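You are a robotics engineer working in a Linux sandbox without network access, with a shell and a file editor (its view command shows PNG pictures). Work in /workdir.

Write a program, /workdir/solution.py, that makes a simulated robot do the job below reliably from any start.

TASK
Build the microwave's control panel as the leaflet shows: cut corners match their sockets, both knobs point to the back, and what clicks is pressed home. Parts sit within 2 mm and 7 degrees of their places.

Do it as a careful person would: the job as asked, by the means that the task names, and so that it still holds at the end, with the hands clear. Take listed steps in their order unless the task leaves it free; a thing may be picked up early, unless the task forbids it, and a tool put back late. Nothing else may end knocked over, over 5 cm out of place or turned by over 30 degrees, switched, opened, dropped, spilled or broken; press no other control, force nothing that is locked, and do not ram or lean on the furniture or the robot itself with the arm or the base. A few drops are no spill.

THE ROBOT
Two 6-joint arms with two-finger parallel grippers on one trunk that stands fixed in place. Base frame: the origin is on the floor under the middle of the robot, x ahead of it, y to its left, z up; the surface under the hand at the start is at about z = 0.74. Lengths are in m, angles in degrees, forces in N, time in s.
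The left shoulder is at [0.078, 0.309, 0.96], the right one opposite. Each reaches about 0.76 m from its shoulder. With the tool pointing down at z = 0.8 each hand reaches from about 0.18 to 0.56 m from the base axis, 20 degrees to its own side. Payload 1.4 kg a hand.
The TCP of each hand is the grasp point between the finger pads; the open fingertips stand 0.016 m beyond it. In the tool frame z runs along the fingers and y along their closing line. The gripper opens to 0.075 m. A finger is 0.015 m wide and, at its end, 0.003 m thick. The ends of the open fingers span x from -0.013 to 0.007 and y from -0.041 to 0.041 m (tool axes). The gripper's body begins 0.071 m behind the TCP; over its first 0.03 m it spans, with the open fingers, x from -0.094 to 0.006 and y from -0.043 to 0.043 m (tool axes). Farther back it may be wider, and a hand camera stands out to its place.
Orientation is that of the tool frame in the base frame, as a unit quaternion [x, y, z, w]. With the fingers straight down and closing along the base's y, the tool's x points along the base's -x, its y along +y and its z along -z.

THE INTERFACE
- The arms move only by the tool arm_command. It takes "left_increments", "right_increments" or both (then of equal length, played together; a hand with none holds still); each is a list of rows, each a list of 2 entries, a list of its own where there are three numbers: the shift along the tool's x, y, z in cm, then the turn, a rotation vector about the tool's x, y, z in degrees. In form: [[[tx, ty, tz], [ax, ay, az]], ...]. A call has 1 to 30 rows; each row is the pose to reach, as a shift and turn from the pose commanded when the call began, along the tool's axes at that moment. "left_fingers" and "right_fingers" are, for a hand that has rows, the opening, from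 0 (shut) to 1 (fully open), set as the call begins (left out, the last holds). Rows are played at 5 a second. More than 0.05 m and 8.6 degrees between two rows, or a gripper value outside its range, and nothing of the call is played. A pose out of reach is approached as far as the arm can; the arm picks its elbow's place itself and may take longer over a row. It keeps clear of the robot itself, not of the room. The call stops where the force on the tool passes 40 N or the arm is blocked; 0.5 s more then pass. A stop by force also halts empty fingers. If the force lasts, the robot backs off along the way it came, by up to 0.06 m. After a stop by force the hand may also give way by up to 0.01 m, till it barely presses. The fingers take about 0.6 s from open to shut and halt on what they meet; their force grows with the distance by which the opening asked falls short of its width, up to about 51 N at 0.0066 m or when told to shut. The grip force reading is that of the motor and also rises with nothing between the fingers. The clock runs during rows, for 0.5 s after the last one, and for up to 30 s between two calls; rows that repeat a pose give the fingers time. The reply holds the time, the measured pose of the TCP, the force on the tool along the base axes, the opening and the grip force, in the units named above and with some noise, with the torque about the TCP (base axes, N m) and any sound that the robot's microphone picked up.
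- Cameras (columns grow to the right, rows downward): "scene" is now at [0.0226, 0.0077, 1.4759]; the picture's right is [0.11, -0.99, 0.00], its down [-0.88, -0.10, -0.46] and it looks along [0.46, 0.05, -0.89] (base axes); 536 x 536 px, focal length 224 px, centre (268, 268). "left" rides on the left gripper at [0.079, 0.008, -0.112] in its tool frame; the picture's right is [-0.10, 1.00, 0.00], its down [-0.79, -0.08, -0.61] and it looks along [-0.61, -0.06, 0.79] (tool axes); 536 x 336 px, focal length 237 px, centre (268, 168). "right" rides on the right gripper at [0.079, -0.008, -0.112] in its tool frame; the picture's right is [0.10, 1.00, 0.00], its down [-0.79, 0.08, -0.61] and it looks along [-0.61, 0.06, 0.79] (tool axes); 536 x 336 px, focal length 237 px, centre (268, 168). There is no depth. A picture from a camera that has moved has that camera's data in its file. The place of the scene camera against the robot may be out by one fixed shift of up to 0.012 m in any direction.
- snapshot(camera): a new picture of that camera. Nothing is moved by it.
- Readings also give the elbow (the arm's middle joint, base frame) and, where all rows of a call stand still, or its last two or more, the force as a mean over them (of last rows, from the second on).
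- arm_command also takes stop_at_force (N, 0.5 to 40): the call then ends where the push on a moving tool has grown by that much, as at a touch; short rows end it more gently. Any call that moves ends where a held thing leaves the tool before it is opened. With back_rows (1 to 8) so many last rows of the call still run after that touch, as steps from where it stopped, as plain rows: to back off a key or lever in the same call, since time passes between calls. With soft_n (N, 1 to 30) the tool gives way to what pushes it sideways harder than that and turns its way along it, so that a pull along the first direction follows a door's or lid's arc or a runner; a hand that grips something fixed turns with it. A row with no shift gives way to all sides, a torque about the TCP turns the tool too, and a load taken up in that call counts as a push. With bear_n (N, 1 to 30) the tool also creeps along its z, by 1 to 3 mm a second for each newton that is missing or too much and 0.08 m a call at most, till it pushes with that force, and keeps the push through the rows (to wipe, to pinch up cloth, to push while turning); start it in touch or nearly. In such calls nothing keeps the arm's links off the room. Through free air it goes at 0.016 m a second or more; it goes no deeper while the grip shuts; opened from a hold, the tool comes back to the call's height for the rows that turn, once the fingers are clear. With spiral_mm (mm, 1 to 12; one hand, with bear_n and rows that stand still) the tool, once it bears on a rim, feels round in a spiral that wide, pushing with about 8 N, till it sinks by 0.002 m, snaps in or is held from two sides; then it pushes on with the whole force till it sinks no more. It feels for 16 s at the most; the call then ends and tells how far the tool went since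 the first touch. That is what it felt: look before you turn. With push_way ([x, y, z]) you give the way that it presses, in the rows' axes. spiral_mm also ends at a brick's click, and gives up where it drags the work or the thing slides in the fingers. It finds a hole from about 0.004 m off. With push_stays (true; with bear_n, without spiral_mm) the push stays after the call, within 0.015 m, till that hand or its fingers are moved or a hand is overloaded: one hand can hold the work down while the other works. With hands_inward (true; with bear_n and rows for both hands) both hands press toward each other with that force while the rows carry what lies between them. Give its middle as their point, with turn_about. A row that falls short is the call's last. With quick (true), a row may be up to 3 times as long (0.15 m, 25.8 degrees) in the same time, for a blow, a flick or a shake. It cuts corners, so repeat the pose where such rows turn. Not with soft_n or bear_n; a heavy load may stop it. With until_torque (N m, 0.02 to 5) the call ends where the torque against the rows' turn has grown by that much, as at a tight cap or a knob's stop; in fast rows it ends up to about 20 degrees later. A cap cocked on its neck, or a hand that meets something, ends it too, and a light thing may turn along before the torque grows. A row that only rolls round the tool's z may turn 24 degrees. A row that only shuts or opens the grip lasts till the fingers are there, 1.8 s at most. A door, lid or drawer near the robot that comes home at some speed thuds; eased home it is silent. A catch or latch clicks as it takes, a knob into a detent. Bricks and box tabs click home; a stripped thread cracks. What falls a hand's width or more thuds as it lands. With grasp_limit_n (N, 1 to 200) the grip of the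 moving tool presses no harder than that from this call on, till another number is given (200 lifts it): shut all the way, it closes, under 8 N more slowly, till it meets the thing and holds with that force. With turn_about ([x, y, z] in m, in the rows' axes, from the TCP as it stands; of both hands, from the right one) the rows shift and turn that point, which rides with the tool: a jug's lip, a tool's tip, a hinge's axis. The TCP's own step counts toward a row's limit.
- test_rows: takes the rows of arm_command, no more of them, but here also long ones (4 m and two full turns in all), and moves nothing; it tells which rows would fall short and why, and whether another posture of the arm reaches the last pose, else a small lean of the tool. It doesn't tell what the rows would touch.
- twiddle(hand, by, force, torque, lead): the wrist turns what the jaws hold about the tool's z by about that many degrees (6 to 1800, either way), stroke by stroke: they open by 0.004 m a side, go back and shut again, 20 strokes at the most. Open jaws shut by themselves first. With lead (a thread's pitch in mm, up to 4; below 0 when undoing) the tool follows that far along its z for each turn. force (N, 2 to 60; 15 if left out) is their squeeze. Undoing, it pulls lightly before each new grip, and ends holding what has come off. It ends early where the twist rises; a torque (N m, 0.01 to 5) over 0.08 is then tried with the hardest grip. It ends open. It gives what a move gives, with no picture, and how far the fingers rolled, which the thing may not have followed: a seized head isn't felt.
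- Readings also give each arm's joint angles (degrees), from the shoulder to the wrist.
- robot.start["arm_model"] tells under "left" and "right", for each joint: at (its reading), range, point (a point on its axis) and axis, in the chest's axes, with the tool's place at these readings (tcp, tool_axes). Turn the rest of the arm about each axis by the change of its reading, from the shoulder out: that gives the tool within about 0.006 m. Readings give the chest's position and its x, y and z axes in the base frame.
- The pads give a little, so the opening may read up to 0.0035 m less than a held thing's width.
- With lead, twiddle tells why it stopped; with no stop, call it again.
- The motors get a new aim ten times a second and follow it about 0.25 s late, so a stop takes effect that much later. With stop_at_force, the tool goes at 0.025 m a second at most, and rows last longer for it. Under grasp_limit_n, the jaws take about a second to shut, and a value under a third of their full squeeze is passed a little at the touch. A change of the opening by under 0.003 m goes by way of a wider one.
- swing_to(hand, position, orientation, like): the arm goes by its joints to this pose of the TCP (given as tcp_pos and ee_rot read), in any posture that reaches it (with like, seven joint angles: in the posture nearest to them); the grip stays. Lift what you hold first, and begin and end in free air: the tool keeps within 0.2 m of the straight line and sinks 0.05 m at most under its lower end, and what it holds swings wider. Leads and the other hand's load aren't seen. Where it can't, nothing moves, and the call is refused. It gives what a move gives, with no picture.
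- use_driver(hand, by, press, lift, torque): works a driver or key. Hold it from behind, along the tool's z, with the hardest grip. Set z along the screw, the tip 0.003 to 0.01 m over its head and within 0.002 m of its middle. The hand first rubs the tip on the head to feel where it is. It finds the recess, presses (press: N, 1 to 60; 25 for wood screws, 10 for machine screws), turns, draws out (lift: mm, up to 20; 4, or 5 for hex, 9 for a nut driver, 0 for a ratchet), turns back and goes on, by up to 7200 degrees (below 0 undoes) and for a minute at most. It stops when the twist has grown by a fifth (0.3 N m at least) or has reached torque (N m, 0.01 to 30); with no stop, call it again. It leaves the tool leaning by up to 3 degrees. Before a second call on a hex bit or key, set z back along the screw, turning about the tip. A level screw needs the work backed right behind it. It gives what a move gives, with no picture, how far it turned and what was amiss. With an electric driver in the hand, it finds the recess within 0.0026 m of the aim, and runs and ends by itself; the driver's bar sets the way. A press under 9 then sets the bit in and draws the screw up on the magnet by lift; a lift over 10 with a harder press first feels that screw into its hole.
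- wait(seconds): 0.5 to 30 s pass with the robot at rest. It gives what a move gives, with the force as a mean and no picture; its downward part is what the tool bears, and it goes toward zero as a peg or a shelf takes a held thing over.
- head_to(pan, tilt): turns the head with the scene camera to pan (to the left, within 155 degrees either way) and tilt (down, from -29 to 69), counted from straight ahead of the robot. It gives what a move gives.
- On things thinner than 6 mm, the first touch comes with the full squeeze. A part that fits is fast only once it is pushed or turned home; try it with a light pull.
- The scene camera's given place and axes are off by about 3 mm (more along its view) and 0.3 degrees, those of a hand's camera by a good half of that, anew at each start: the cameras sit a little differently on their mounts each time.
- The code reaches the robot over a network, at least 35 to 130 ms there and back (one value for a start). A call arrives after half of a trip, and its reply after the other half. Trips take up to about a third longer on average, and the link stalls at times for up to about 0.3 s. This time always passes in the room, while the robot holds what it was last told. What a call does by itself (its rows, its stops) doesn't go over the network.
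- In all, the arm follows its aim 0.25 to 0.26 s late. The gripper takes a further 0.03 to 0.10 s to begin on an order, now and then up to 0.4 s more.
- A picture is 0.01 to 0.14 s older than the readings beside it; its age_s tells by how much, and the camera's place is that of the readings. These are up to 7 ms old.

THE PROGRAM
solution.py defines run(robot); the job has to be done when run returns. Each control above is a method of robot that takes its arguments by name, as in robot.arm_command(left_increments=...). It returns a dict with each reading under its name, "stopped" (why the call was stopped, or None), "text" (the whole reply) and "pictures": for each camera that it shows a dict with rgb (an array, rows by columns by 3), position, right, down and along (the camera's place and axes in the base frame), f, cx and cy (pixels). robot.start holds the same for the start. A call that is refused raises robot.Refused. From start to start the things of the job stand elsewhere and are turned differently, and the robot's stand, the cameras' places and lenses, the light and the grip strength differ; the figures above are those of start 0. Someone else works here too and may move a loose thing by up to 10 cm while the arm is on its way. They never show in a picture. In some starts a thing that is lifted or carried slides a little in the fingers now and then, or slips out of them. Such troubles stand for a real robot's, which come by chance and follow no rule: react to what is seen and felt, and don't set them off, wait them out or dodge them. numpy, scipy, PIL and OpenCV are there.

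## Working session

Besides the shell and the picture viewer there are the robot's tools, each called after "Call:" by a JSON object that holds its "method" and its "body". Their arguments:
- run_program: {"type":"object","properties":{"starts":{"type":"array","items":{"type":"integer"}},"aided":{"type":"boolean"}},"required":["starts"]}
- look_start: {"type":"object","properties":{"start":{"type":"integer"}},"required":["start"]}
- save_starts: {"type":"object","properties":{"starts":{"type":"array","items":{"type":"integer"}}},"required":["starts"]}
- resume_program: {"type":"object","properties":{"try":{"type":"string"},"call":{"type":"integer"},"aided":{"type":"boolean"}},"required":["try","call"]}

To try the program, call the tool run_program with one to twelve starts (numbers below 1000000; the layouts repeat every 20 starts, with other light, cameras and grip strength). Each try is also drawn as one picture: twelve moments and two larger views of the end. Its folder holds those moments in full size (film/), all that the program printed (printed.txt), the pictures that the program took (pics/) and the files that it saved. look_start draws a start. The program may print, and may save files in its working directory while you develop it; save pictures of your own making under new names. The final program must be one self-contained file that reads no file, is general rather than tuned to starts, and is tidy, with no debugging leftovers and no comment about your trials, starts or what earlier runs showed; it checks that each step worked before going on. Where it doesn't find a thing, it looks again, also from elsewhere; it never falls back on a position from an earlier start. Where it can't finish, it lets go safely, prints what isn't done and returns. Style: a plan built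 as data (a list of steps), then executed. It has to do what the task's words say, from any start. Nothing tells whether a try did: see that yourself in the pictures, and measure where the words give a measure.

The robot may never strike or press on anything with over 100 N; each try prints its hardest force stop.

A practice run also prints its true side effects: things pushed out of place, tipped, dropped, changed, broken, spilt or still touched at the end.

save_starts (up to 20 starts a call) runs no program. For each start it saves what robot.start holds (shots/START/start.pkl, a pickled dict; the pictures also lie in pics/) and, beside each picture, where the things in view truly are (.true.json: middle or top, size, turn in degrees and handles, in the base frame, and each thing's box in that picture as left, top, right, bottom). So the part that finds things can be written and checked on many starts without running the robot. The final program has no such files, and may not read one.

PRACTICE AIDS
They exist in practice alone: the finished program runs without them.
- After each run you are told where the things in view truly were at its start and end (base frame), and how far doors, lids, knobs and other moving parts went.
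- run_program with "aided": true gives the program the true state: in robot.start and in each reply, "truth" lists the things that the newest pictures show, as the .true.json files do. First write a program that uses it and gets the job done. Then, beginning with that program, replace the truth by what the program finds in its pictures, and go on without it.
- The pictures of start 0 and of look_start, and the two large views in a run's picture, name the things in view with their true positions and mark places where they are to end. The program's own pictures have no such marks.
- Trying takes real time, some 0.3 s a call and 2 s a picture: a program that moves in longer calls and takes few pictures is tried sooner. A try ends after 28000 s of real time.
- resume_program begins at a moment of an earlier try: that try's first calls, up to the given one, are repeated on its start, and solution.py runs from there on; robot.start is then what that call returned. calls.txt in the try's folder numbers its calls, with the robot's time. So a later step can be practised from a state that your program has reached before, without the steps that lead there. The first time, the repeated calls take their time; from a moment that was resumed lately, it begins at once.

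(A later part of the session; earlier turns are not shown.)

```bash
cd /workdir && cat src/j_handling.py
```

```text
# ---------------------------------------------------------------- looking about

CALIBRATION_VIEWS = ((0, -10, 15, 230, 33), (30, -45, 10, 200, 30), (60, 25, 22, 190, 40), (80, 0, 0, 200, 22), (10, -15, 38, 180, 58),
                     (-10, -85, 22, 180, 45), (70, 0, 5, 290, 42), (90, 50, 20, 170, 42))
SURVEY_VIEWS = ((45, 5, 95, 70, 0, 0), (15, 40, 70, 60, 0, 90), (5, 20, 110, 40, -30, 90), (-25, 40, 70, 50, 0, 90), (-35, 10, 120, 50, -30, 90),
                (-50, 0, 100, 75, 0, 0), (-35, 30, 90, 80, 0, -30), (-15, 40, 80, 60, 30, -90), (-25, 40, 70, 50, -30, -60),
                (-15, 40, 70, 50, -30, -60), (-5, 40, 70, 40, -30, -30), (0, 10, 85, 80, 0, 0))


def placed(things):
    return [(thing.kind.shape, thing.pose) for thing in things]


def others_than(bench, thing):
    return placed(other for other in bench.things if other is not thing)


def terrain_of(bench, margin=4.0):
    held = [arm.held for arm in bench.arms]
    return Terrain(bench.board, placed(thing for thing in bench.things if thing not in held), margin)


def park(bench, arm):
    home = np.array([48 * arm.outward, 0, 100, 65, 0, 0.0])
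    if np.abs(arm.joints - home).max() > 6:
        travel(arm, arm.pose_at(home), terrain_of(bench), headroom=50)


def make_way(bench, arm):
    for other in bench.arms:
        if other is not arm:
            park(bench, other)


def viewpoint(arm, target, heading, pitch, distance, lean):
    """The tool pose whose camera sees the target from that distance, on a line that leans so far from the vertical."""
    R = pointing(heading, pitch)
    eye = target + distance * (turn(2, heading) @ turn(1, -lean))[:, 2]
    return frame(eye - R @ arm.mount[:3, 3], R)


def learn_arm(bench, arm, stray):
    """Looks for the board, if it isn't known yet, and then at it from many sides; stray shifts the search along x."""
    s = arm.outward
    for y, heading in ((30, -10), (-60, -25), (120, 0)):
        if bench.board is None:
            with suppress(Trouble):
                travel(arm, viewpoint(arm, np.array([520 + stray, s * y, 0]), s * heading, 15, 290, 32), terrain_of(bench))
                bench.look(arm)
    for y, heading, pitch, distance, lean in CALIBRATION_VIEWS if bench.board is not None else ():
        poses = (viewpoint(arm, apply(bench.board, [-s * y, 0, 0]), s * heading, pitch + more, distance, min(lean + more, 60))
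                 for more in range(0, 30, 5))
        pose = next((pose for pose in poses if arm.leeway(pose) > 8), None)
        if pose is not None:
            with suppress(Trouble):
                travel(arm, pose, terrain_of(bench), headroom=70)
                bench.look(arm)
    park(bench, arm)


def take_bearings(bench):
    """Finds the board and calibrates both arms on it."""
    for arm in bench.arms:
        found = bench.find_mount(arm)
        park(bench, arm)
        if not found:
            bench.find_mount(arm)
    for stray in (0, -40, 40):
        for arm in bench.arms:
            if len(arm.sightings) < 5:
                learn_arm(bench, arm, stray)
    if any(len(arm.sightings) < 5 for arm in bench.arms):
        raise Trouble('the board is not to be seen')
    bench.board_sigmas = (0.01, 0.01, 0.001)


def look_around(bench, stray=0.0, wanted=lambda: False):
    """Surveys the whole table, or until something that is wanted shows; stray varies the views by some degrees."""
    for arm in bench.arms:
        make_way(bench, arm)
        for joints in SURVEY_VIEWS:
            joints = (joints + bench.rng.uniform(-stray, stray, 6) * [1, 0, 0, 0.3, 0.5, 2]) * arm.outward ** np.array([1, 0, 0, 0, 1, 1])
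            with suppress(Trouble):
                travel(arm, arm.pose_at(joints), terrain_of(bench), FULL_OPENING, headroom=70)
                bench.survey(bench.look(arm))
            if wanted():
                return


def views_of(bench, spot, distance, swings):
    """Yields views of a spot from that distance, swung round it by these angles, with the arm that gets there best."""
    arm = min(bench.arms, key=lambda arm: apart(arm.root, spot) + 0.5 * apart(arm.pose, spot))
    make_way(bench, arm)
    toward = np.degrees(np.arctan2(*(spot - arm.root)[1::-1, 3]))
    terrain = terrain_of(bench)
    for swing in swings:
        poses = (viewpoint(arm, spot[:3, 3], toward + swing, pitch, distance, pitch + 18) for pitch in (15, 25, 35, 0, 45, -15))
        pose = next((pose for pose in poses if arm.leeway(pose) > 5 and terrain.clearance(pose, hand_points(FULL_OPENING)) > 15
                     and reachable(arm, pose, 0)), None)
        if pose is not None:
            travel(arm, pose, terrain, FULL_OPENING, headroom=40)
            yield bench.look(arm, learn=False)


# ---------------------------------------------------------------- taking up and setting down

SLIDES = np.vstack([lattice([0], [0, 4, 8], [-18, -8, 8, 18]), lattice([0], [-3, 0, 3, 6, 9, 12], [0]), lattice([-2.5, 2.5], [0], [0])])


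def spread(*sigmas):
    return np.diag(np.array(sigmas, float) ** 2)


def along_sight(eye, pose, sigma):
    """The covariance of a shift of the pose along the line of sight."""
    ray = np.r_[unit(apply(inv(pose), eye)), 0, 0, 0]
    return sigma ** 2 * np.outer(ray, ray)


def sight_shift(camera, pose, height):
    """The shift along the line of sight that raises a part by that height."""
    sight = pose[:3, 3] - camera[:3, 3]
    return sight * height / sight[2]


def refine(view, camera, kind, pose, doubt, blockers=(), blur=0.6):
    """Updates a part's pose of that covariance from a picture taken at that camera pose; its size there may be off by blur pixels.

    The fit's support is not a number where too little of the part shows.
    """
    T = inv(camera) @ pose
    size_bias = along_sight(camera[:3, 3], pose, blur * T[2, 3] ** 2 / (view.focus * kind.size[:2].mean()))
    prior = np.linalg.inv(doubt)
    fit = fit_edges(view, kind.shape, T, prior, blockers, bias=size_bias + spread(0.05, 0.05, 0.05, 0.5, 0.5, 0.1))
    if kind in KNOBS:
        fit.pose = by_pointer(view, kind, fit.pose, 24)
    return Fit(camera @ fit.pose, prior + fit.information, fit.support if fit.count > 30 else np.nan, fit.count, fit.evidence)


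def seen_in(bench, views, thing, pose, doubt):
    """A part's pose as these views have it, going by this guess, and the mean support."""
    supports = []
    for view in views:
        fit = refine(view, view.pose, thing.kind, pose, doubt, bench.around(view, thing), 2.5)
        pose, doubt = fit.pose, fit.doubt
        supports += [] if np.isnan(fit.support) else [fit.support]
    return pose, np.mean(supports or 0)


def nearest_turn(kind, pose, like):
    """The same placing of a symmetric part, turned to be closest to another."""
    angle = gap(pose, like)[5]
    return pose @ frame(yaw=angle - wrap(angle, kind.period))


def reachable(arm, T, height):
    path = np.vstack([np.linspace(arm.joints, arm.joints_at(raised(T, height + 60)), 5)[1:], arm.joints_at(raised(T, np.array([height, 0]))),
                      arm.joints_at(frame([-8, 0, -6]) @ T)])
    return arm.allows(path)


def first_reachable(hold, choices):
    for _, pose, is_seat in choices:
        if reachable(hold.arm, pose @ hold.tool, 25):
            return pose, is_seat
    raise Trouble('the hand can take its part nowhere')


def rise(arm, height):
    """Lifts the hand straight up, or as nearly so as the arm reaches."""
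    T = raised(arm.pose, height)
    if arm.leeway(T) > 0:
        arm.glide(T, learn=False)
    else:
        arm.follow(lifted(arm.joints[None], np.array([height])), pace=0.6, learn=False)
    if height > 20:
        arm.realign()


def inspect(bench, arm, thing):
    """Looks at a loose part from close by. Returns the view, and by how much the part is turned against what was known."""
    kind, view = thing.kind, bench.look(arm)
    if thing.askew:
        fit = refine(view, view.pose, kind, thing.pose, spread(1.5, 1.5, 1.5, 4, 4, 4), bench.around(view, thing))
    else:
        fit = recognise(view, thing.looks, thing.pose, bench.around(view, thing))
    pose, support = nearest_turn(kind, fit.pose, thing.pose), fit.support
    note('  inspect', pose[:3, 3], yaw_of(pose), support, truth_at(pose, 25))  #D
    if not support > 0.6:
        bench.forget(thing, thing.pose)
        bench.survey(view)
        raise Trouble(f'the {kind.name} is not where it was')
    before, thing.pose, thing.score, thing.distance = thing.pose, pose, support, 200
    return view, gap(before, pose)[5]


def pick(bench, thing, choices):
    """Takes a part up in the first of these ways that the robot allows, and returns the hold as it turned out."""
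    kind = thing.kind
    for cost, hold, opening in choices[:30]:
        make_way(bench, hold.arm)
        if reachable(hold.arm, thing.pose @ hold.tool, HOVER):
            break
        thing.tried += (hold,)
    else:
        raise Trouble(f'no hand can take the {kind.name}')
    arm = hold.arm
    note('PICK', kind.name, thing.pose[:2, 3], yaw_of(thing.pose), arm.side, 'cost', cost, 'width', hold.grip.width, 'opening', opening, 'short', hold.grip.short, 'tip', hold.grip.tip, 'pitch', np.degrees(np.arcsin(-hold.tool[2, 0])), 'heading', wrap(yaw_of(thing.pose @ hold.tool) - 180))  #D
    travel(arm, raised(thing.pose @ hold.tool, HOVER), terrain_of(bench), opening)
    view, turned = inspect(bench, arm, thing)
    if kind.round and not hold.seats:
        hold.tool = frame(yaw=-turned) @ hold.tool
    elif abs(turned) > 12:
        raise Trouble(f'the {kind.name} lies another way round')
    thing.tried += (hold,)
    doubt = along_sight(view.pose[:3, 3], thing.pose, 1.0 if view.anchored else 2.0) + spread(0.5, 0.5, 0.3, 0.6, 0.6, 2)
    pose = first = view.to_arm @ thing.pose
    slack = 1.1 if hold.seats or kind in (FUSE, FASCIA) else min(2.5, (kind.top - hold.grip.tip) / 3)

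    def tool():
        steady = frame(yaw=gap(pose, first)[5] * kind.round)
        return (pose if thing.askew else level(pose, pose[2, 3])) @ steady @ hold.tool

    def follow_up(motion):
        view = bench.look(arm, anchor=False)
        fit = refine(view, view.pose, thing.looks, pose, doubt + motion, bench.around(view, thing))
        note('  track', gap(pose, fit.pose), fit.support, 'z', fit.pose[2, 3], 'tool', gap(fit.pose @ hold.tool, arm.pose))  #D
        if fit.support < 0.4:
            raise Trouble(f'lost sight of the {kind.name}')
        return fit.pose, fit.doubt

    arm.settle(raised(tool(), 14), 2.5, 4)
    pose, doubt = follow_up(spread(0.5, 0.5, 0.3, 0.1, 0.1, 0.3))
    for _ in range(3):
        arm.settle(tool(), 1.8, slack)
        pose, doubt = follow_up(spread(0.4, 0.4, 0.25, 0.1, 0.1, 0.3))
        miss = arm.pose[:3, 3] - tool()[:3, 3]
        if np.hypot(*miss[:2]) < 2.5 and abs(miss[2]) < slack + 0.4:
            break
    if miss[2] > 4:
        raise Trouble(f'the fingers do not get down beside the {kind.name}')
    if hold.grip.width < 10 and not thing.askew:
        arm.work([(2, raised(tool(), -2), 0 * UP), (2, raised(tool(), -2), -UP)], PAD[0])
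        note('NOTE table', apply(arm.pose, PAD)[:, 2].min() - pose[2, 3])  #D
        pose = frame(0.8 * sight_shift(arm.pose @ arm.mount, pose, np.clip(apply(arm.pose, PAD)[:, 2].min() - pose[2, 3], -3, 2))) @ pose
    arm.grip(0)
    note('  gripped', arm.opening, arm.reply[f'{arm.side}_grasp_force'])  #D
    grip, skew = hold.grip, 0 if kind.round else hold.skew
    excess = arm.opening + 1.3 - grip.width
    if not -3.5 < excess < 3.5 + 0.25 * skew:
        bench.forget(thing, thing.pose)
        raise Trouble(f'the fingers missed the {kind.name}')
    jammed = skew > 5 and excess > 1.6
    if jammed:
        grip = replace(grip, width=grip.width + excess, seats=False)
    arm.held, arm.in_hand = thing, pinched(grip, inv(arm.pose) @ pose, turns=not (kind.round or jammed))
    arm.hand_doubt = in_pads(arm, np.eye(4), 0.8, 0.3, 0.8, 0.4, 1.0, 0.4) + doubt * np.outer(*2 * [[1, 1, 1, 0, 0, 0]])
    arm.hand_doubt[5, 5] += 25 * kind.round
    arm.hand_doubt[2, 2] -= 0.55
    thing.askew = False
    check_hold(bench, arm, bench.look(arm, anchor=False), 0.6)
    rise(arm, 25)
    check_hold(bench, arm, bench.look(arm, anchor=False), 0.6)
    return Hold(arm, inv(arm.in_hand), grip)


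def pinched(grip, in_hand, turns):
    """Where shutting fingers leave a part: upright midway between the pads and, if it turns, with its sides flat against them."""
    centre = frame([grip.x, 0, grip.tip + 3])
    T = in_hand @ centre
    across = T[1, :3] * [1, 1, 0]
    across = T[:3, :3] @ unit(np.round(across) if turns else across)
    axis = np.cross(across, [0, 1, 0])
    return frame(T[:3, 3] * [1, 0, 1], rot(unit(axis) * np.degrees(np.arcsin(np.linalg.norm(axis)))) @ T[:3, :3]) @ inv(centre)


def in_pads(arm, axes, *sigmas):
    """The covariance of the held part's pose for these spreads of a shift and turn between the pads, along axes of the tool."""
    across = carry_over(inv(arm.in_hand) @ frame([0, 0, 11]) @ axes)
    return across @ spread(*sigmas) @ across.T


def check_hold(bench, arm, view, blur=2.5):
    """Measures anew how the part sits in the hand; it may have slid down, or turned about the line between the pads."""
    kind, blockers = arm.held.kind, bench.around(view, arm.held)
    if arm.opening < EMPTY:
        raise Trouble(f'the {kind.name} slipped out')
    plumb = frame(R=turn(1, np.degrees(np.arctan2(-arm.pose[2, 0], -arm.pose[2, 2]))))
    doubt = arm.hand_doubt + in_pads(arm, plumb, 0.12, 0.08, 0.5, 0.05, 0.6, 0.05) + spread(0, 0, 0, 0, 0, kind.round)
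    best = refine(view, arm.mount, kind, arm.in_hand, doubt, blockers, blur)
    if best.support < 0.78 and kind is not FUSE:
        doubt, pads = doubt + in_pads(arm, plumb, 0.7, 0.1, 2, 0.1, 3, 0.1), frame([0, 0, 11]) @ plumb

        def plausibility(fit):
            aside, _, drop, _, swing, _ = gap(inv(fit.pose) @ pads, inv(arm.in_hand) @ pads)
            return fit.evidence - 0.012 * abs(swing) - 0.04 * abs(aside) - 0.03 * max(0, drop - 8) - 0.01 * max(0, -drop)

        others = [refine(view, arm.mount, kind, pads @ nudge([aside, 0, drop, 0, swing, 0]) @ inv(pads) @ arm.in_hand, doubt, blockers)
                  for aside, drop, swing in SLIDES]
        others = [fit for fit in others if fit.support > 0 and apply(inv(fit.pose), PAD)[:, 2].min() < kind.top]
        best = max([best, *others], key=lambda fit: plausibility(fit) + 0.05 * (fit is best))
    note('  in hand', gap(arm.in_hand, best.pose), best.support, 'opening', arm.opening)  #D
    if np.abs(gap(arm.in_hand, best.pose) / [1, 1, 1, 3, 3, 3]).max() > 1.6: note('NOTE slid', np.round(gap(arm.in_hand, best.pose)).astype(int).tolist(), best.support)  #D
    if best.support < 0.42:
        raise Shifted(f'the {kind.name} has shifted in the fingers')
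    arm.in_hand, arm.hand_doubt = best.pose, best.doubt


def let_go(bench, hold, pose):
    """Opens the fingers halfway to whatever stands beside them and rises straight up, leaving the part at that pose."""
    arm, terrain = hold.arm, terrain_of(bench, margin=0.3)
    tool = raised(pose @ inv(arm.in_hand), 2)
    free = next((more for more in range(2, 28) if terrain.clearance(tool, finger_points(hold.grip.width + more), -9) < 0), 28)
    if arm.load.any():
        arm.relax()
    arm.held.pose, arm.held = pose, None
    arm.grip(min(hold.grip.width + np.clip(free / 2, 4, 0.7 * hold.grip.room), FULL_OPENING))
    rise(arm, 32)


def put(bench, hold, spot):
    """Sets the held part down on the table, even if it no longer shows how it sits in the hand."""
    arm = hold.arm
    note('PUT', spot[:2, 3], yaw_of(spot))  #D
    travel(arm, raised(spot, 20) @ inv(arm.in_hand), terrain_of(bench))
    view = bench.look(arm)
    with suppress(Shifted):
        check_hold(bench, arm, view)
    down = view.to_arm @ spot @ inv(arm.in_hand)
    arm.work([(3, raised(down, 4), 0 * UP), (3, raised(down, -2), 0 * UP), (3, raised(down, -2), -2 * UP)], foot_of(hold))
    note('  down', gap(view.to_arm @ spot, arm.pose @ arm.in_hand))  #D
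    let_go(bench, hold, level(inv(view.to_arm) @ arm.pose @ arm.in_hand))


def foot_of(hold):
    """The point of the held part's foot that lies under the fingers, in the tool's frame."""
    return apply(hold.arm.in_hand, [hold.grip.x, 0, 0])
```

```bash
cd /workdir && cat src/i_routes.py src/k_seating.py
```

```text
# ---------------------------------------------------------------- choosing grips and places to change grip

PITCHES, FAR_PITCHES = (-20, -6, 8, 16, 23, 30, 37, 43, 48, 53), (43, 48, 52, 54.5, 56.5, 58, 59.5)
SPOTS = lattice(np.arange(250, 680, 40), np.arange(-440, 441, 40), [0])
HOP, HOVER = 1.0, 45.0


def grasp(grip, pitch):
    """The tool pose, in the part's frame, with the pads about the grip's point and the fingertips at their height."""
    R = pointing(grip.heading, pitch)
    pad = PAD @ R.T
    lowest = pad[:, 2].min()
    middle = pad[pad[:, 2] < lowest + 6].mean(0)
    middle += grip.short * turn(2, grip.heading)[:, 0]
    return frame([grip.x - middle[0], -middle[1], grip.tip - lowest], R)


def far_grips(kind):
    """Grips that gain reach by taking a part high up and short of its middle, but never on a slope that would squeeze it away."""
    margin = max(7, 0.2 * kind.size[:2].min() + 3.5) if kind.period == 360 else 7
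    return [replace(grip, tip=tip, seats=False, short=short)
            for grip, neighbour in zip(kind.grips, kind.grips[1:] + kind.grips[:1]) if kind not in (FUSE, FASCIA)
            for short in {*np.linspace(0, 4 if kind.round else max(0, neighbour.width / 2 - margin), 3)}
            for tip in {grip.tip, max(kind.top - 7, grip.tip), kind.top - 4.5}]


def skews(kind, grip):
    """By which angles the fingers may be set askew; they turn the part as they shut."""
    if kind.round:
        return np.array([0] if grip.seats else [0, -10, 10])
    return np.array([0] if kind in (FUSE, FASCIA) or grip.short else [0, -10, 10, -20, 20, -32, 32])


def strain(arm, T, opening, terrain):
    """What it costs to have the hand at these poses; infinite where it is out of reach or would touch something."""
    cost = np.full(len(T), np.inf)
    index = np.flatnonzero(arm.leeway(T) > 3)
    T = T[index]
    leeway = np.minimum(arm.leeway(T), arm.leeway(raised(T, 30)) + 3)
    body = terrain.clearance(T, HAND_POINTS, -2)
    pitch = np.degrees(np.arcsin(-T[:, 2, 0]))
    room = np.minimum(arm.room(arm.joints_at(T)), arm.room(arm.joints_at(raised(T, HOVER))))
    cramped = np.maximum(0, 230 - apart(T @ frame(-WRIST_TO_TCP), arm.root)) / 100 + np.maximum(0, 1.2 - room / 25)
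    clear = (leeway > 3) & (body > 3) & (room > 3) & (terrain.clearance(T, finger_points(opening), -4) > 0)
    cost[index[clear]] = (((pitch - 19) / 42) ** 2 + np.maximum(0, 1 - leeway / 18) + np.maximum(0, 1 - body / 20) + cramped)[clear]
    return cost


@dataclass(eq=False)
class Hold:
    """A way to hold a part: the arm, the tool's pose in the part's frame, the grip and the cost of going on from there."""
    arm: Arm
    tool: np.ndarray
    grip: Grip
    onward: float = np.inf

    @property
    def pitch(self):
        return np.degrees(np.arcsin(-self.tool[2, 0]))

    @property
    def skew(self):
        return abs(wrap(yaw_of(self.tool @ frame(yaw=90)) + 90 - self.grip.heading, 180))

    @property
    def seats(self):
        """Whether the part can be seated this way; from a flatter hand the camera sees too little."""
        return self.grip.seats and self.pitch < 46

    def likeness(self, other):
        return (other.arm is self.arm and other.grip == self.grip) * (0.4 + 0.4 * (abs(other.pitch - self.pitch) < 4))


class Ground:
    """The table as it is for one part: what else stands there, and the spots where the part could be set down."""

    def __init__(self, bench, kind, others):
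        self.kind = kind
        self.table, self.sockets, self.room = (Terrain(bench.board, others, margin) for margin in (3.0, 0.5, 16.0))

    def free_spots(self):
        spots = frame(SPOTS[:, None], yaw=np.arange(0, self.kind.period, 30)).reshape(-1, 4, 4)
        feet = apply(spots, foot_points(self.kind))
        return spots[((self.room.under(feet) == 0) & (feet[..., 0] > 215) & (feet[..., 0] < 710) & (np.abs(feet[..., 1]) < 520)).all(1)]

    def staging(self, hold, spots):
        tool = raised(hold.tool, max(0, 2 - apply(hold.tool, HAND_POINTS)[:, 2].min()))
        return strain(hold.arm, spots @ tool, min(hold.grip.width + 0.9 * hold.grip.room, FULL_OPENING), self.table)

    def hidden(self, pose, camera):
        """Whether something stands between the camera and the part."""
        line = np.linspace(apply(pose, [0, 0, 0.7 * min(self.kind.size[2], 22)]), camera[:3, 3], 40)
        return (line[:, 2] < self.sockets.under(line)).any()

    def rests(self, hold, origin, spots=None, onward=0.0):
        """The best spots to set the held part down: cost, pose and that it is no seat."""
        spots = self.free_spots() if spots is None else spots
        costs = self.staging(hold, spots) + onward + apart(spots, origin) / 1000
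        return [(costs[i], spots[i], False) for i in np.argsort(costs)[:12] if np.isfinite(costs[i])]


class Routes(Ground):
    """The cheapest ways to bring a part to one of its seats, setting it down on the table to change grip where that helps.

    With no seats given, any free spot is the goal.
    """

    def __init__(self, bench, kind, others, seats=np.empty((0, 4, 4))):
        super().__init__(bench, kind, others)
        self.arms, self.seats, self.spots, self.from_spot = bench.arms, seats, None, None
        self.holds = [Hold(arm, grasp(grip, pitch), grip) for arm in bench.arms for grip in kind.grips for pitch in PITCHES]
        for hold in self.holds:
            hold.onward = self.seating(hold).min(initial=np.inf)

    def seating(self, hold):
        """The cost of each seat with this hold. The fuse is let go on top of its clips."""
        tools = raised(self.seats, 6 * (self.kind is FUSE)) @ hold.tool
        room, price = (11, 3.0) if self.kind in KEYS else (7, 0.0 if self.kind is FUSE else 1.4)
        tight = self.table.clearance(tools, finger_points(hold.grip.width + room)) < 0
        return 1.5 * strain(hold.arm, tools, hold.grip.width + 2.5, self.sockets) + price * tight + (0 if hold.seats else np.inf)

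    def widen(self):
        """Adds the ways that lead over the table."""
        if self.spots is not None:
            return
        self.spots = self.free_spots()
        costs = np.array([self.staging(hold, self.spots) for hold in self.holds])
        onward = np.array([hold.onward for hold in self.holds])
        for _ in range(4):
            self.from_spot = HOP + (costs + onward[:, None]).min(0, initial=np.inf if len(self.seats) else 0)
            onward = np.minimum(onward, (costs + self.from_spot).min(1, initial=np.inf))
        for hold, cost in zip(self.holds, onward):
            hold.onward = cost

    def far_holds(self, thing):
        holds = [Hold(arm, grasp(grip, pitch), grip) for arm in self.arms for grip in far_grips(self.kind) for pitch in FAR_PITCHES]
        holds = [hold for hold in holds if hold.arm.leeway(thing.pose @ frame(yaw=skews(self.kind, hold.grip)) @ hold.tool).max() > 0]
        for hold in holds:
            hold.onward = (self.staging(hold, self.spots) + self.from_spot).min(initial=np.inf) + 0.3
            hold.onward += 2 / (self.kind.top - hold.grip.tip) + hold.grip.short / 18
        return holds

    def picks(self, thing):
        """Ways to take the part up, the best first: cost, hold and opening. Rarer ways are weighed only where the plain ones are poor."""
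        found = self.takes(thing, self.holds)
        if not found or found[0][0] > HOP + 0.3:
            self.widen()
            found = self.takes(thing, self.holds)
        if not found or found[0][0] > HOP + 2.2:
            found = self.takes(thing, self.holds + self.far_holds(thing))
        return found

    def takes(self, thing, holds):
        """Prices these holds at a few skews and openings."""
        found, pose, kind = [], thing.pose, self.kind
        for hold in (hold for hold in holds if np.isfinite(hold.onward)):
            for skew in skews(kind, hold.grip):
                tool, askew = frame(yaw=skew) @ hold.tool, 0 if kind.round else abs(skew)
                for room, price in ((1, 0), (0.7, 0.3), (0.45, 0.8)) if hold.arm.leeway(pose @ tool) > 3 else ():
                    opening = min(hold.grip.width + room * hold.grip.room + 0.3 * askew, FULL_OPENING)
                    cost = strain(hold.arm, (pose @ tool)[None], opening, self.table)[0] + price + (askew / 9) ** 1.3
                    cost += 0.7 * self.hidden(pose, pose @ tool @ hold.arm.given_mount) + sum(map(hold.likeness, thing.tried))
                    found.append((cost + hold.onward, Hold(hold.arm, tool, hold.grip), opening))
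        return sorted((entry for entry in found if np.isfinite(entry[0])), key=lambda entry: entry[0])

    def puts(self, hold, origin):
        """Where to take the held part, the best first: cost, pose and whether that is a seat."""
        found = [(cost, pose, True) for cost, pose in zip(self.seating(hold), self.seats) if np.isfinite(cost)]
        if not found or min(entry[0] for entry in found) > HOP + 0.6:
            self.widen()
            found += self.rests(hold, origin, self.spots, self.from_spot)
        return sorted(found, key=lambda entry: entry[0])


# ---------------------------------------------------------------- seating parts

BESIDE_BOARD = np.array([0, -65, 48.0])


@dataclass(eq=False)
class Step:
    """One part of the leaflet.

    x: its place along the board; foot: its foot's height over the board when home; entry: that height when it first meets its seat;
    way: how it is brought in; press: where it is pressed till it clicks, if it does; plug: the size of what has to mate.
    """
    kind: Kind
    x: float
    foot: float
    entry: float
    way: callable
    press: tuple = None
    plug: tuple = None

    def seats(self, board):
        return board @ frame([self.x, 0, self.foot], yaw=np.arange(0, 360, self.kind.period))


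def shove(pose, down=0.0, along=(0, 0), rows=2):
    """A stroke: the part goes to the pose while it is pressed down and pushed sideways."""
    return rows, pose, np.array([*along, -down], float)


class Seating:
    """A held part over its seat. Poses and forces are given in the seat's frame."""

    def __init__(self, bench, hold, step, goal):
        self.bench, self.hold, self.arm, self.step, self.goal = bench, hold, hold.arm, step, goal
        self.mouth, self.view, self.clicks = step.entry - step.foot, None, clicks(bench)

    def tool(self, pose):
        return self.view.to_arm @ self.goal @ pose @ inv(self.arm.in_hand)

    @property
    def part(self):
        """Where the part is by the arm's readings."""
        return inv(self.view.to_arm @ self.goal) @ self.arm.pose @ self.arm.in_hand

    @property
    def miss(self):
        return gap(frame(), self.part)

    def look(self, learn=False):
        earlier, self.view = self.view, self.bench.look(self.arm, learn=learn)
        if earlier is not None and earlier.anchored and not self.view.anchored and not learn:
            self.view.to_arm, self.view.anchored = earlier.to_arm, True
        check_hold(self.bench, self.arm, self.view)
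        note('  MISS', self.view.anchored, self.miss, truth_at(self.goal))  #D

    def hover(self, pose, within=1.5):
        for _ in range(3):
            self.arm.settle(self.tool(pose), within / 1.5, 2.5)
            self.look()
            if apart(self.part, pose) + abs(np.radians(gap(pose, self.part)[5])) * self.step.kind.size[0] / 5 < within:
                break

    def work(self, *strokes):
        self.arm.work([(rows, self.tool(pose), self.goal[:3, :3] @ force) for rows, pose, force in strokes], foot_of(self.hold))
        note('   felt', strokes[-1][2], self.miss)  #D

    def land(self, pose, force):
        """Comes down by position, and pushes only once it must be in touch: a push into free air would carry the soft arm aside."""
        self.work(shove(raised(pose, 1)), shove(raised(pose, -2)), shove(raised(pose, -2), force))

    def lift_off(self):
        self.arm.relax()
        rise(self.arm, max(4, self.mouth + 6 - self.miss[2]))

    def gauge(self):
        """Corrects the part's distance from the camera, knowing that its foot rests on the seat's mouth."""
        part = self.part
        shift = sight_shift(part @ inv(self.arm.in_hand) @ self.arm.mount, raised(part, 8), self.mouth - part[2, 3])
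        note('  gauge', -np.sign(shift[2]) * np.linalg.norm(shift))  #D
        if np.linalg.norm(shift) < 4.5:
            self.arm.in_hand = self.arm.in_hand @ inv(part) @ frame(0.7 * shift) @ part

    def clicked(self):
        return clicks(self.bench) > self.clicks

    def is_in(self):
        miss = self.miss
        return -4 < miss[2] < 0.5 * self.mouth and np.hypot(*miss[:2]) < 3.5


def clicks(bench):
    """How many parts are clicked home, going by the sounds of those that went in and those that came out again."""
    return bench.sounds.count('snap') - bench.sounds.count('pop')


def corner_first(seating, sense, offset):
    """Dips one corner, slides it against the seat's walls and then stands the part up, so that errors of some mm don't matter."""
    step, arm, mouth = seating.step, seating.arm, seating.mouth
    plug = np.array(step.plug or step.kind.size[:2])
    corners = unit(disc(2, corners=8)) if step.kind.round else rect(2, 2)
    dip = 3.0 if step.kind.round else np.clip(0.11 * plug.min(), 1.5, 3.0)
    terrain = terrain_of(seating.bench, margin=1.0)

    def canted(corner, back, height=0.0):
        slope = np.degrees(np.arctan(np.minimum(dip / plug, 0.22))) * corner
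        return nudge([*(-sense * back * corner), mouth + height, -slope[1], slope[0], 0])

    def awkwardness(corner):
        tool = seating.tool(canted(corner, offset))
        squeeze = terrain.clearance(raised(inv(seating.view.to_arm) @ tool, 1), hand_points(arm.opening + 1.5)) < 0
        return 3 * squeeze + sense * unit(corner) @ inv(arm.in_hand)[:2, 0]

    corners = [corner for corner in corners if arm.leeway(seating.tool(canted(corner, offset, 6))) > 0]
    for corner in (4 * sorted(corners, key=awkwardness))[:4]:
        note(' way', corner)  #D
        along = sense * unit(corner)
        seating.hover(canted(corner, offset, 6))
        seating.land(canted(corner, offset), 2.2)
        for push in (1.0, 1.8, 2.6):
            seating.work(shove(canted(corner, -0.6, -2), 2.2, push * along, 3))
            if seating.miss[:2] @ along > 4:
                break
        else:
            seating.work(shove(frame([0, 0, mouth - 3]), 3, 1.5 * along, 4), shove(frame(), 6, rows=4), shove(frame(), 6),
                         shove(frame(), 2, rows=3))
        if seating.clicked():
            return True
        seating.look()
        if seating.is_in():
            return True
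        if np.hypot(*seating.miss[:2]) < 6 and tilt_of(seating.part) < 4:
            seating.gauge()
        seating.lift_off()
    return False


def into_socket(seating):
    return corner_first(seating, 1, 2.6)


def over_peg(seating):
    return corner_first(seating, -1, 1.7 if seating.step.kind.round else 2.0)


def onto_clips(seating):
    """Lays the fuse into the mouths of its clips, with the fingers between the two."""
    for _ in range(6):
        seating.hover(frame([0, 0, seating.mouth + 5]), 1.2)
        seating.land(frame([0, 0, seating.mouth]), 1.5)
        seating.arm.relax()
        seating.look()
        x, y, z = seating.miss[:3] - [0, 0, seating.mouth]
        note('NOTE lay', x, y, z)  #D
        if abs(x) < 1.3 and abs(y) < 3 and z < 4:
            return True
        seating.lift_off()
    return False


def onto_posts(seating):
    """Lowers the fascia over the shafts; once they are through, the pointed posts lead it on while it is wiggled and pressed."""
    def heights():
        return apply(seating.part, POSTS)[:, 2]

    seating.arm.glide(seating.tool(frame(BESIDE_BOARD * UP)))
    seating.arm.settle(seating.tool(frame([0, 0, 32])), 2, 3)
    wiggled = 0
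    for aim in ((0, 0), (0, 0), *disc(2.2, corners=4), *disc(3.4, corners=6)):
        note(' way', aim)  #D
        seating.hover(frame([*aim, seating.mouth + 9]), 1.0)
        seating.land(frame([*aim, seating.mouth + 1]), 1.0)
        seating.look()
        if heights().mean() < seating.mouth + 1.2:
            for force, twist in ((2.5, 0), (3.5, 0.4), (3.5, -0.4), (6, 0.4), (6, -0.4), (9, 0)):
                seating.work(shove(frame([0, 0, heights().mean() - 2], yaw=twist), force, rows=4))
                note('    ends', heights())  #D
                if heights().max() < 6.5:
                    return True
            seating.look()  #D
            wiggled += 1
        seating.lift_off()
        if wiggled == 2:
            break
    return False


def seat(bench, hold, step, goal):
    """Brings the held part into its seat and lets it go."""
    arm, seating = hold.arm, Seating(bench, hold, step, goal)
    note('SEAT', yaw_of(goal), 'pitch', np.degrees(np.arcsin(-hold.tool[2, 0])), 'heading', wrap(yaw_of(goal @ hold.tool) - 180), 'leeway', arm.leeway(goal @ hold.tool), 'tip', apply(hold.tool, PAD)[:, 2].min())  #D
    travel(arm, goal @ frame(BESIDE_BOARD if step.kind is FASCIA else [0, 0, seating.mouth + 16]) @ inv(arm.in_hand), terrain_of(bench))
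    seating.look(learn=True)
    if not step.way(seating):
        raise Trouble(f'the {step.kind.name} does not go in')
    for force in (13, 20) if step.press and step.kind is not FUSE else ():
        if not seating.clicked():
            seating.work(shove(frame(), force, rows=5), shove(frame(), force), shove(frame(), 2, rows=4))
    arm.held.fitted = True
    let_go(bench, hold, goal)


def hand_for(bench, tools, opening, terrain):
    """The arm that takes one of these tool poses most easily, and the index of that pose."""
    costs = np.array([strain(arm, raised(tools, 3), opening, terrain) + np.abs(gap(arm.pose, tools)[:, 3:]).sum(1) / 300
                      + (apart(arm.pose, tools) > 100) for arm in bench.arms])
    for side, i in np.column_stack(np.unravel_index(np.argsort(costs, None)[:8], costs.shape)):
        arm = bench.arms[side]
        make_way(bench, arm)
        if np.isfinite(costs[side, i]) and reachable(arm, tools[i], 20):
            return arm, i
    raise Trouble('no hand reaches there')


def poke(bench, thing, point, forces=(10, 17, 24)):
    """Presses on a part with the shut fingertips, harder and harder till something clicks."""
    headings = (-30, 0, 30) if thing.kind is FUSE else range(-90, 91, 30)
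    tools = np.array([grasp(Grip(0, heading, 0, 0), pitch) for heading in headings for pitch in PITCHES])
    tips = np.array([PAD[(PAD @ tool[2, :3]).argmin()] for tool in tools])
    tools = frame(apply(thing.pose, point) - apply(tools, tips[:, None])[:, 0]) @ tools
    arm, i = hand_for(bench, tools, 0, terrain_of(bench, margin=1.0))
    note('POKE', thing.kind.name, arm.side, 'pitch', np.degrees(np.arcsin(-tools[i][2, 0])), 'heading', wrap(yaw_of(tools[i]) - 180))  #D
    travel(arm, raised(tools[i], 22), terrain_of(bench), 0)
    tool, before = bench.look(arm, learn=False).to_arm @ tools[i], clicks(bench)
    proud = 4.7 if thing.kind is FUSE else 1.5
    arm.settle(raised(tool, proud + 5), 0.9, 2.5)
    try:
        arm.work([(3, raised(tool, proud - 3), 0 * UP), (2, raised(tool, proud - 3), -3 * UP)], tips[i])
        for force in forces:
            note('  poked', force, arm.pose[:3, 3] - tool[:3, 3])  #D
            if clicks(bench) > before or apart(arm.pose, tool) > 5:
                break
            arm.work([(5, tool, -force * UP), (1, tool, -force * UP)], tips[i])
        arm.relax()
    except Stopped:
        pass
    rise(arm, 30)


def centre_fuse(bench, fuse):
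    """Shuts the fingers round the fuse's ends and its clips together, as low as the end stops allow, which sets it between them."""
    tools = fuse.pose @ np.array([grasp(Grip(0, heading, 32, 1.9), pitch) for heading in (0, 180) for pitch in PITCHES])
    arm, i = hand_for(bench, tools, 43, terrain_of(bench, margin=1.0))
    note('NOTE centre')  #D
    travel(arm, raised(tools[i], 22), terrain_of(bench), 43)
    tool = bench.look(arm, learn=False).to_arm @ tools[i]
    for higher in (0, 1.1, 2.2, 3.3):
        arm.settle(raised(tool, higher), 1.5, 0.7)
        arm.relax()
        arm.grip(0)
        width = arm.opening
        note('NOTE width', arm.opening, arm.pose[2, 3] - tool[2, 3])  #D
        arm.grip(43)
        if width < 32.5:
            break
    rise(arm, 30)


def how_it_sits(bench, views, step, thing):
    """The pose of a part that has been let go in its seat, and the fit's support. It may lean, or lie on the seat's mouth."""
    kind, mouth = thing.kind, step.entry - step.foot
    if kind is FUSE:
        doubt, starts = spread(0.3, 2, 0.5, 3, 0.1, 1), [frame([0, y, z]) for y in (0, -3, 3) for z in (0, mouth)]
    else:
        leans = [(angle * x, angle * y) for angle in (9, 18, 30) for x, y in ((1, 0), (0, 1), (-1, 0), (0, -1)) if kind is not FASCIA]
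        doubt = spread(0.7, 0.7, 1.5, 3, 3, 2)
        starts = [frame(), frame([0, 0, mouth])] + [frame([0, 0, 6]) @ nudge([0, 0, 0, *lean, 0]) @ frame([0, 0, -6]) for lean in leans]
    found = [seen_in(bench, views, thing, thing.pose @ start, doubt) for start in starts]
    bonus = 0.0 if kind is FUSE else 0.1
    pose, support = max(found, key=lambda entry: entry[1] + bonus * (entry is found[0]))
    note('  AFTER', kind.name, len(views), gap(thing.pose, pose), support, found[0][1], truth_at(thing.pose))  #D
    return pose, support
```

```bash
cd /workdir && cat dev/loc.py dev/locset.py dev/loczoom.py dev/x_drop.py dev/x_full.py dev/dbg.py
```

```text
"""loc.py RUN v0 n kind x y : run locate offline on saved views"""
import sys,time; sys.path[:0]=['/workdir','/workdir/dev']
from show import *
import solution
solution.note=lambda *a:None
def bench_from(d,kind):
    b=object.__new__(Bench); b.arms=[]; b.board=d['board']; b.rng=np.random.default_rng(0); b.missed={}
    b.things=[Thing(K[k],T,0.8,300,f) for k,T,f in d['things']]
    return b
if __name__=='__main__':
    run,v0,n,kind=sys.argv[1],int(sys.argv[2]),int(sys.argv[3]),K[sys.argv[4]]
    views,ds=zip(*[load(run,v0+i) for i in range(n)])
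    b=bench_from(ds[0],kind); b.things=[t for t in b.things if t.kind is not kind]
    t0=time.time(); th=locate(b,views,kind,frame([float(sys.argv[5]),float(sys.argv[6]),30])); print(time.time()-t0)
    for s,t in DBG['found'][:6]: print(round(s,2),round(t.score,2),apply(t.pose,middle_of(kind)),round(tilt_of(t.pose)),round(yaw_of(t.pose)))
    mont([draw(v,[(kind.shape,th.pose,(255,0,255))],1) for v in views],3)
"""collect all search calls of runs into cases with truth"""
import sys,re,pickle,glob,numpy as np
NAMES={'fuse':'line fuse','timer':'clockwork timer','selector':'power selector','bezel':'display bezel'}
cases=[]
for run in sys.argv[1:]:
    run=run.rstrip('/').split('/')[-1]; prev=''
    for l in open(f'/workdir/runs/{run}/log.txt'):
        if 'NOTE DROP' in l: prev='drop'
        m=re.match(r'c\d+ v(\d+) NOTE search ([a-z ]+) \[([^\]]*)\] (\d) \[([^\]]*)\] (\S+) (\S+) (\S+)',l)
        if not m: continue
        v,kind,near,n,mid,tilt,yaw,score=m.groups(); v=int(v); n=int(n)
        near=np.array(near.split(),float); mid=np.array(mid.split(),float)
        ds=[pickle.load(open(f'/workdir/runs/{run}/v{i:03d}.pkl','rb')) for i in range(v-n+1,v+1)]
        tr=[t for d in ds for t in d['truth'] if t['name']==NAMES.get(kind,kind)]
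        board=ds[0]['board']
        cases.append(dict(run=run,v0=v-n+1,n=n,kind=kind,near=near,mid=mid,tilt=float(tilt),yaw=float(yaw),score=float(score),truth=tr,first=prev=='drop',board=board)); prev=''
TRUE={0:(505,-20),1:(505,80),3:(505,-70),5:(555,30),7:(505,-20),15:(555,-70),19:(555,-20)}
for c in cases:
    off=np.r_[c['board'][:2,3]-TRUE[int(c['run'].split('start')[1])%20],-740]
    c['true']=None
    ts=[(np.array(t['centre'])*1000+off,t) for t in c['truth']]
    if ts:
        p,t=min(ts,key=lambda e:np.linalg.norm((e[0]-c['near'])[:2]))
        if np.linalg.norm((p-c['near'])[:2])<130: c['true']=(p,t['tilt'],t['yaw'])
pickle.dump(cases,open('/workdir/dev/locset.pk','wb'))
print(len(cases))
for i,c in enumerate(cases):
    if c['first']:
        t=c['true']
        print(i,c['run'][-3:],c['v0'],c['n'],c['kind'][-8:],'|', 'none' if t is None else f"err {np.linalg.norm(t[0]-c['mid']):.0f} z {t[0][2]:.0f} y {(np.linalg.inv(c['board'])@np.r_[t[0],1])[1]:.0f} tilt {t[1]}/{c['tilt']:.0f} yaw {t[2]:.0f}/{c['yaw']:.0f}", 'sup',c['score'])
import sys; sys.path[:0]=['/workdir','/workdir/dev']
from show import *
cases=pickle.load(open('/workdir/dev/locset.pk','rb')); ims=[]
for i in map(int,sys.argv[1:]):
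    c=cases[i]; p=c['true'][0]; best=[]
    for k in range(c['n']):
        v,d=load(c['run'],c['v0']+k); u=v.pixel(p)
        if v.inside(u,8) and not v.cover(v.blockers)[int(u[1]),int(u[0])]:
            im=cv2.getRectSubPix(v.rgb,(70,70),tuple(map(float,u)))[::-1,::-1,::-1]
            im=cv2.resize(im.astype('u1'),None,fx=2.7,fy=2.7,interpolation=cv2.INTER_CUBIC); cv2.putText(im,f"{i} t{c['true'][1]}",(3,14),0,0.5,(0,255,255),1); best.append(im)
    ims+=best[:2]
mont(ims,8)


DBG['budget'] = 2200
real_seat, dropped = seat, set()
luck = np.random.default_rng()
def seat(bench, hold, step, goal):
    if step in dropped or luck.random() > CHANCE:
        dropped.add(step)
        return real_seat(bench, hold, step, goal)
    dropped.add(step)
    arm = hold.arm
    for _ in range(30):
        where = bench.board @ frame([luck.uniform(-45, 45), luck.uniform(-42, 22), 0]) @ inv(bench.board) @ goal @ frame(yaw=luck.uniform(-25, 25) * (1 if step.kind is not FASCIA else 0.2))
        where = raised(where, luck.uniform(14, 30) - terrain_of(bench).clearance(where, foot_points(step.kind)))
        if arm.leeway(where @ inv(arm.in_hand)) > 3: break
    travel(arm, where @ inv(arm.in_hand), terrain_of(bench))
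    note('NOTE DROP', step.kind.name, gap(bench.board, where))
    arm.grip(min(75, arm.opening + 14))
    lost = arm.pose @ arm.in_hand
    rise(arm, 40)
    arm.grip(0)
    bench.forget(arm.held, frame([*luck.normal(size=2) * 10, 0]) @ lost); arm.held = None
    raise Trouble('dropped on purpose')
CHANCE = 0.6
def run(robot):
    bench = Bench(robot)
    global print
    real, print = print, lambda *a: note('PRINT', *a)
    try:
        take_bearings(bench)
        look_around(bench)
        for step in PLAN:
            try: carry_out(bench, step)
            except Trouble as t: real('FAILED ' + step.kind.name); note('NOTE FAILED', step.kind.name)
    except Exception as e:
        import traceback
        note('CRASH', traceback.format_exc())
        real('CRASH ' + repr(e)[:100])


final_run = run
def shown(*a, real=print):
    note('PRINT', *a)
    if not a[0].startswith(('Taking', 'While')): real(a[0][:90])
def run(robot):
    globals()["print"] = shown
    try:
        final_run(robot)
    except Exception as e:
        import traceback
        note('CRASH', traceback.format_exc())
        print('CRASH ' + repr(e)[:100])
import pickle, time, os
np.set_printoptions(precision=2, suppress=True, linewidth=220)
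DBG = dict(calls=0, views=0, truth={}, t0=time.time(), last=[])
def fmt(a):
    if isinstance(a, (float, np.floating)): return f'{a:.2f}'
    if isinstance(a, (list, tuple)): return '[' + ' '.join(fmt(x) for x in a) + ']'
    if isinstance(a, np.ndarray): return '[' + ' '.join(f'{x:.2f}' for x in a.ravel()) + ']'
    return str(a)
def note(*a):
    with open('log.txt', 'a') as f: f.write(f"c{DBG['calls']} v{DBG['views']} " + ' '.join(fmt(x) for x in a) + '\n')
def gist(reply):
    return [l for l in reply['text'].split('\n') if l and not l.startswith(('left_', 'right_', 'chest', 'head')) and 'joints allow' not in l and 'stops so far' not in l]
def trace_call(arm, reply):
    DBG['calls'] += 1
    if DBG['calls'] > DBG.get('budget', 1300): raise RuntimeError('budget')
    odd = gist(reply)[1:]
    if odd: note('TEXT', odd)
def trace_truth(r):
    DBG['calls'] += 1
    DBG['last'] = r.get('truth') or []
    if 'heard' in r['text']: note('SNAPSHOT TEXT', [l for l in r['text'].split('\n') if 'heard' in l])
    for t in DBG['last']: DBG['truth'][(t['name'], tuple(np.round(t['centre'][:2], 2)))] = t
def trace_view(bench, arm, view):
    DBG['views'] += 1
    ok, png = cv2.imencode('.png', view.rgb.astype('u1'))
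    pickle.dump(dict(png=png, f=view.focus, pose=view.pose, side=arm.side, mount=arm.mount, opening=arm.opening, board=bench.board, truth=DBG['last'], anchored=view.anchored,
                     held=None if arm.held is None else (arm.held.kind.name, arm.in_hand), things=[(t.kind.name, bench.place_of(t), t.fitted) for t in bench.things]), open(f"v{DBG['views']:03d}.pkl", 'wb'))
def report(bench):
    for t in bench.things: note('THING', t.kind.name, t.pose[:3, 3], yaw_of(t.pose), t.score, t.distance)
    pickle.dump(list(DBG['truth'].values()), open('truth.pk', 'wb'))
    print(len(bench.things), 'things; missing', [k.name for k in KINDS if sum(t.kind is k for t in bench.things) < 1 + (k is SWITCH)], 'cpu', round(time.process_time()), 'real', round(time.time() - DBG['t0']))
def state_of(bench):
    arms = [{k: v for k, v in a.__dict__.items() if k not in ('robot', 'reply', 'held', 'sounds')} for a in bench.arms]
    return dict(arms=arms, board=bench.board, board_sigmas=bench.board_sigmas, covariance=bench.covariance, things=[(t.kind.name, t.pose, t.score, t.distance, t.fitted) for t in bench.things],
                held=[None if a.held is None else bench.things.index(a.held) for a in bench.arms], calls=DBG['calls'], views=DBG['views'], extra=getattr(bench, 'extra', None))
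def checkpoint(bench):
    pickle.dump(state_of(bench), open(f"ck{DBG['calls']:04d}.pk", 'wb')); note('CHECKPOINT')
def restore(bench, path):
    s = pickle.load(open(path, 'rb')); K = {k.name: k for k in KINDS}
    bench.board, bench.board_sigmas, bench.covariance = s['board'], s['board_sigmas'], s['covariance']
    bench.things = [Thing(K[n], *rest) for n, *rest in s['things']]
    for a, d, h in zip(bench.arms, s['arms'], s['held']): a.__dict__.update(d); a.held = None if h is None else bench.things[h]
    DBG['calls'], DBG['views'] = s['calls'], s['views']
    return s

def resumed(robot, path):
    bench = object.__new__(Bench); bench.robot = robot; bench.rng = np.random.default_rng(0); bench.sounds = []; bench.missed = {}; bench.silent = []
    bench.arms = [object.__new__(Arm) for _ in range(2)]
    for a in bench.arms: a.robot = robot; a.reply = robot.start; a.load = np.zeros(6); a.sounds = bench.sounds
    restore(bench, '/workdir/runs/' + path)
    for a in bench.arms: a.read(robot.start)
    return bench
def trace_move(arm, before, aims, path, moved, learn):
    with open('moves.pk', 'ab') as f: pickle.dump(dict(side=arm.side, before=before, aims=aims, goal=path[-1], q=arm.q, joints=arm.joints, way=arm.way, moved=moved, learn=learn, call=DBG['calls'], held=arm.held is not None), f)
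def truth_at(goal, r=14):
    return [(t['name'][-6:], np.array(t['centre']) * 1000, np.array(t['foot_top_z']) * 1000, t['yaw'], t['tilt']) for t in DBG['last'] if apart(frame(np.array(t['centre']) * 1000), goal) < r]
HOOK = None
```

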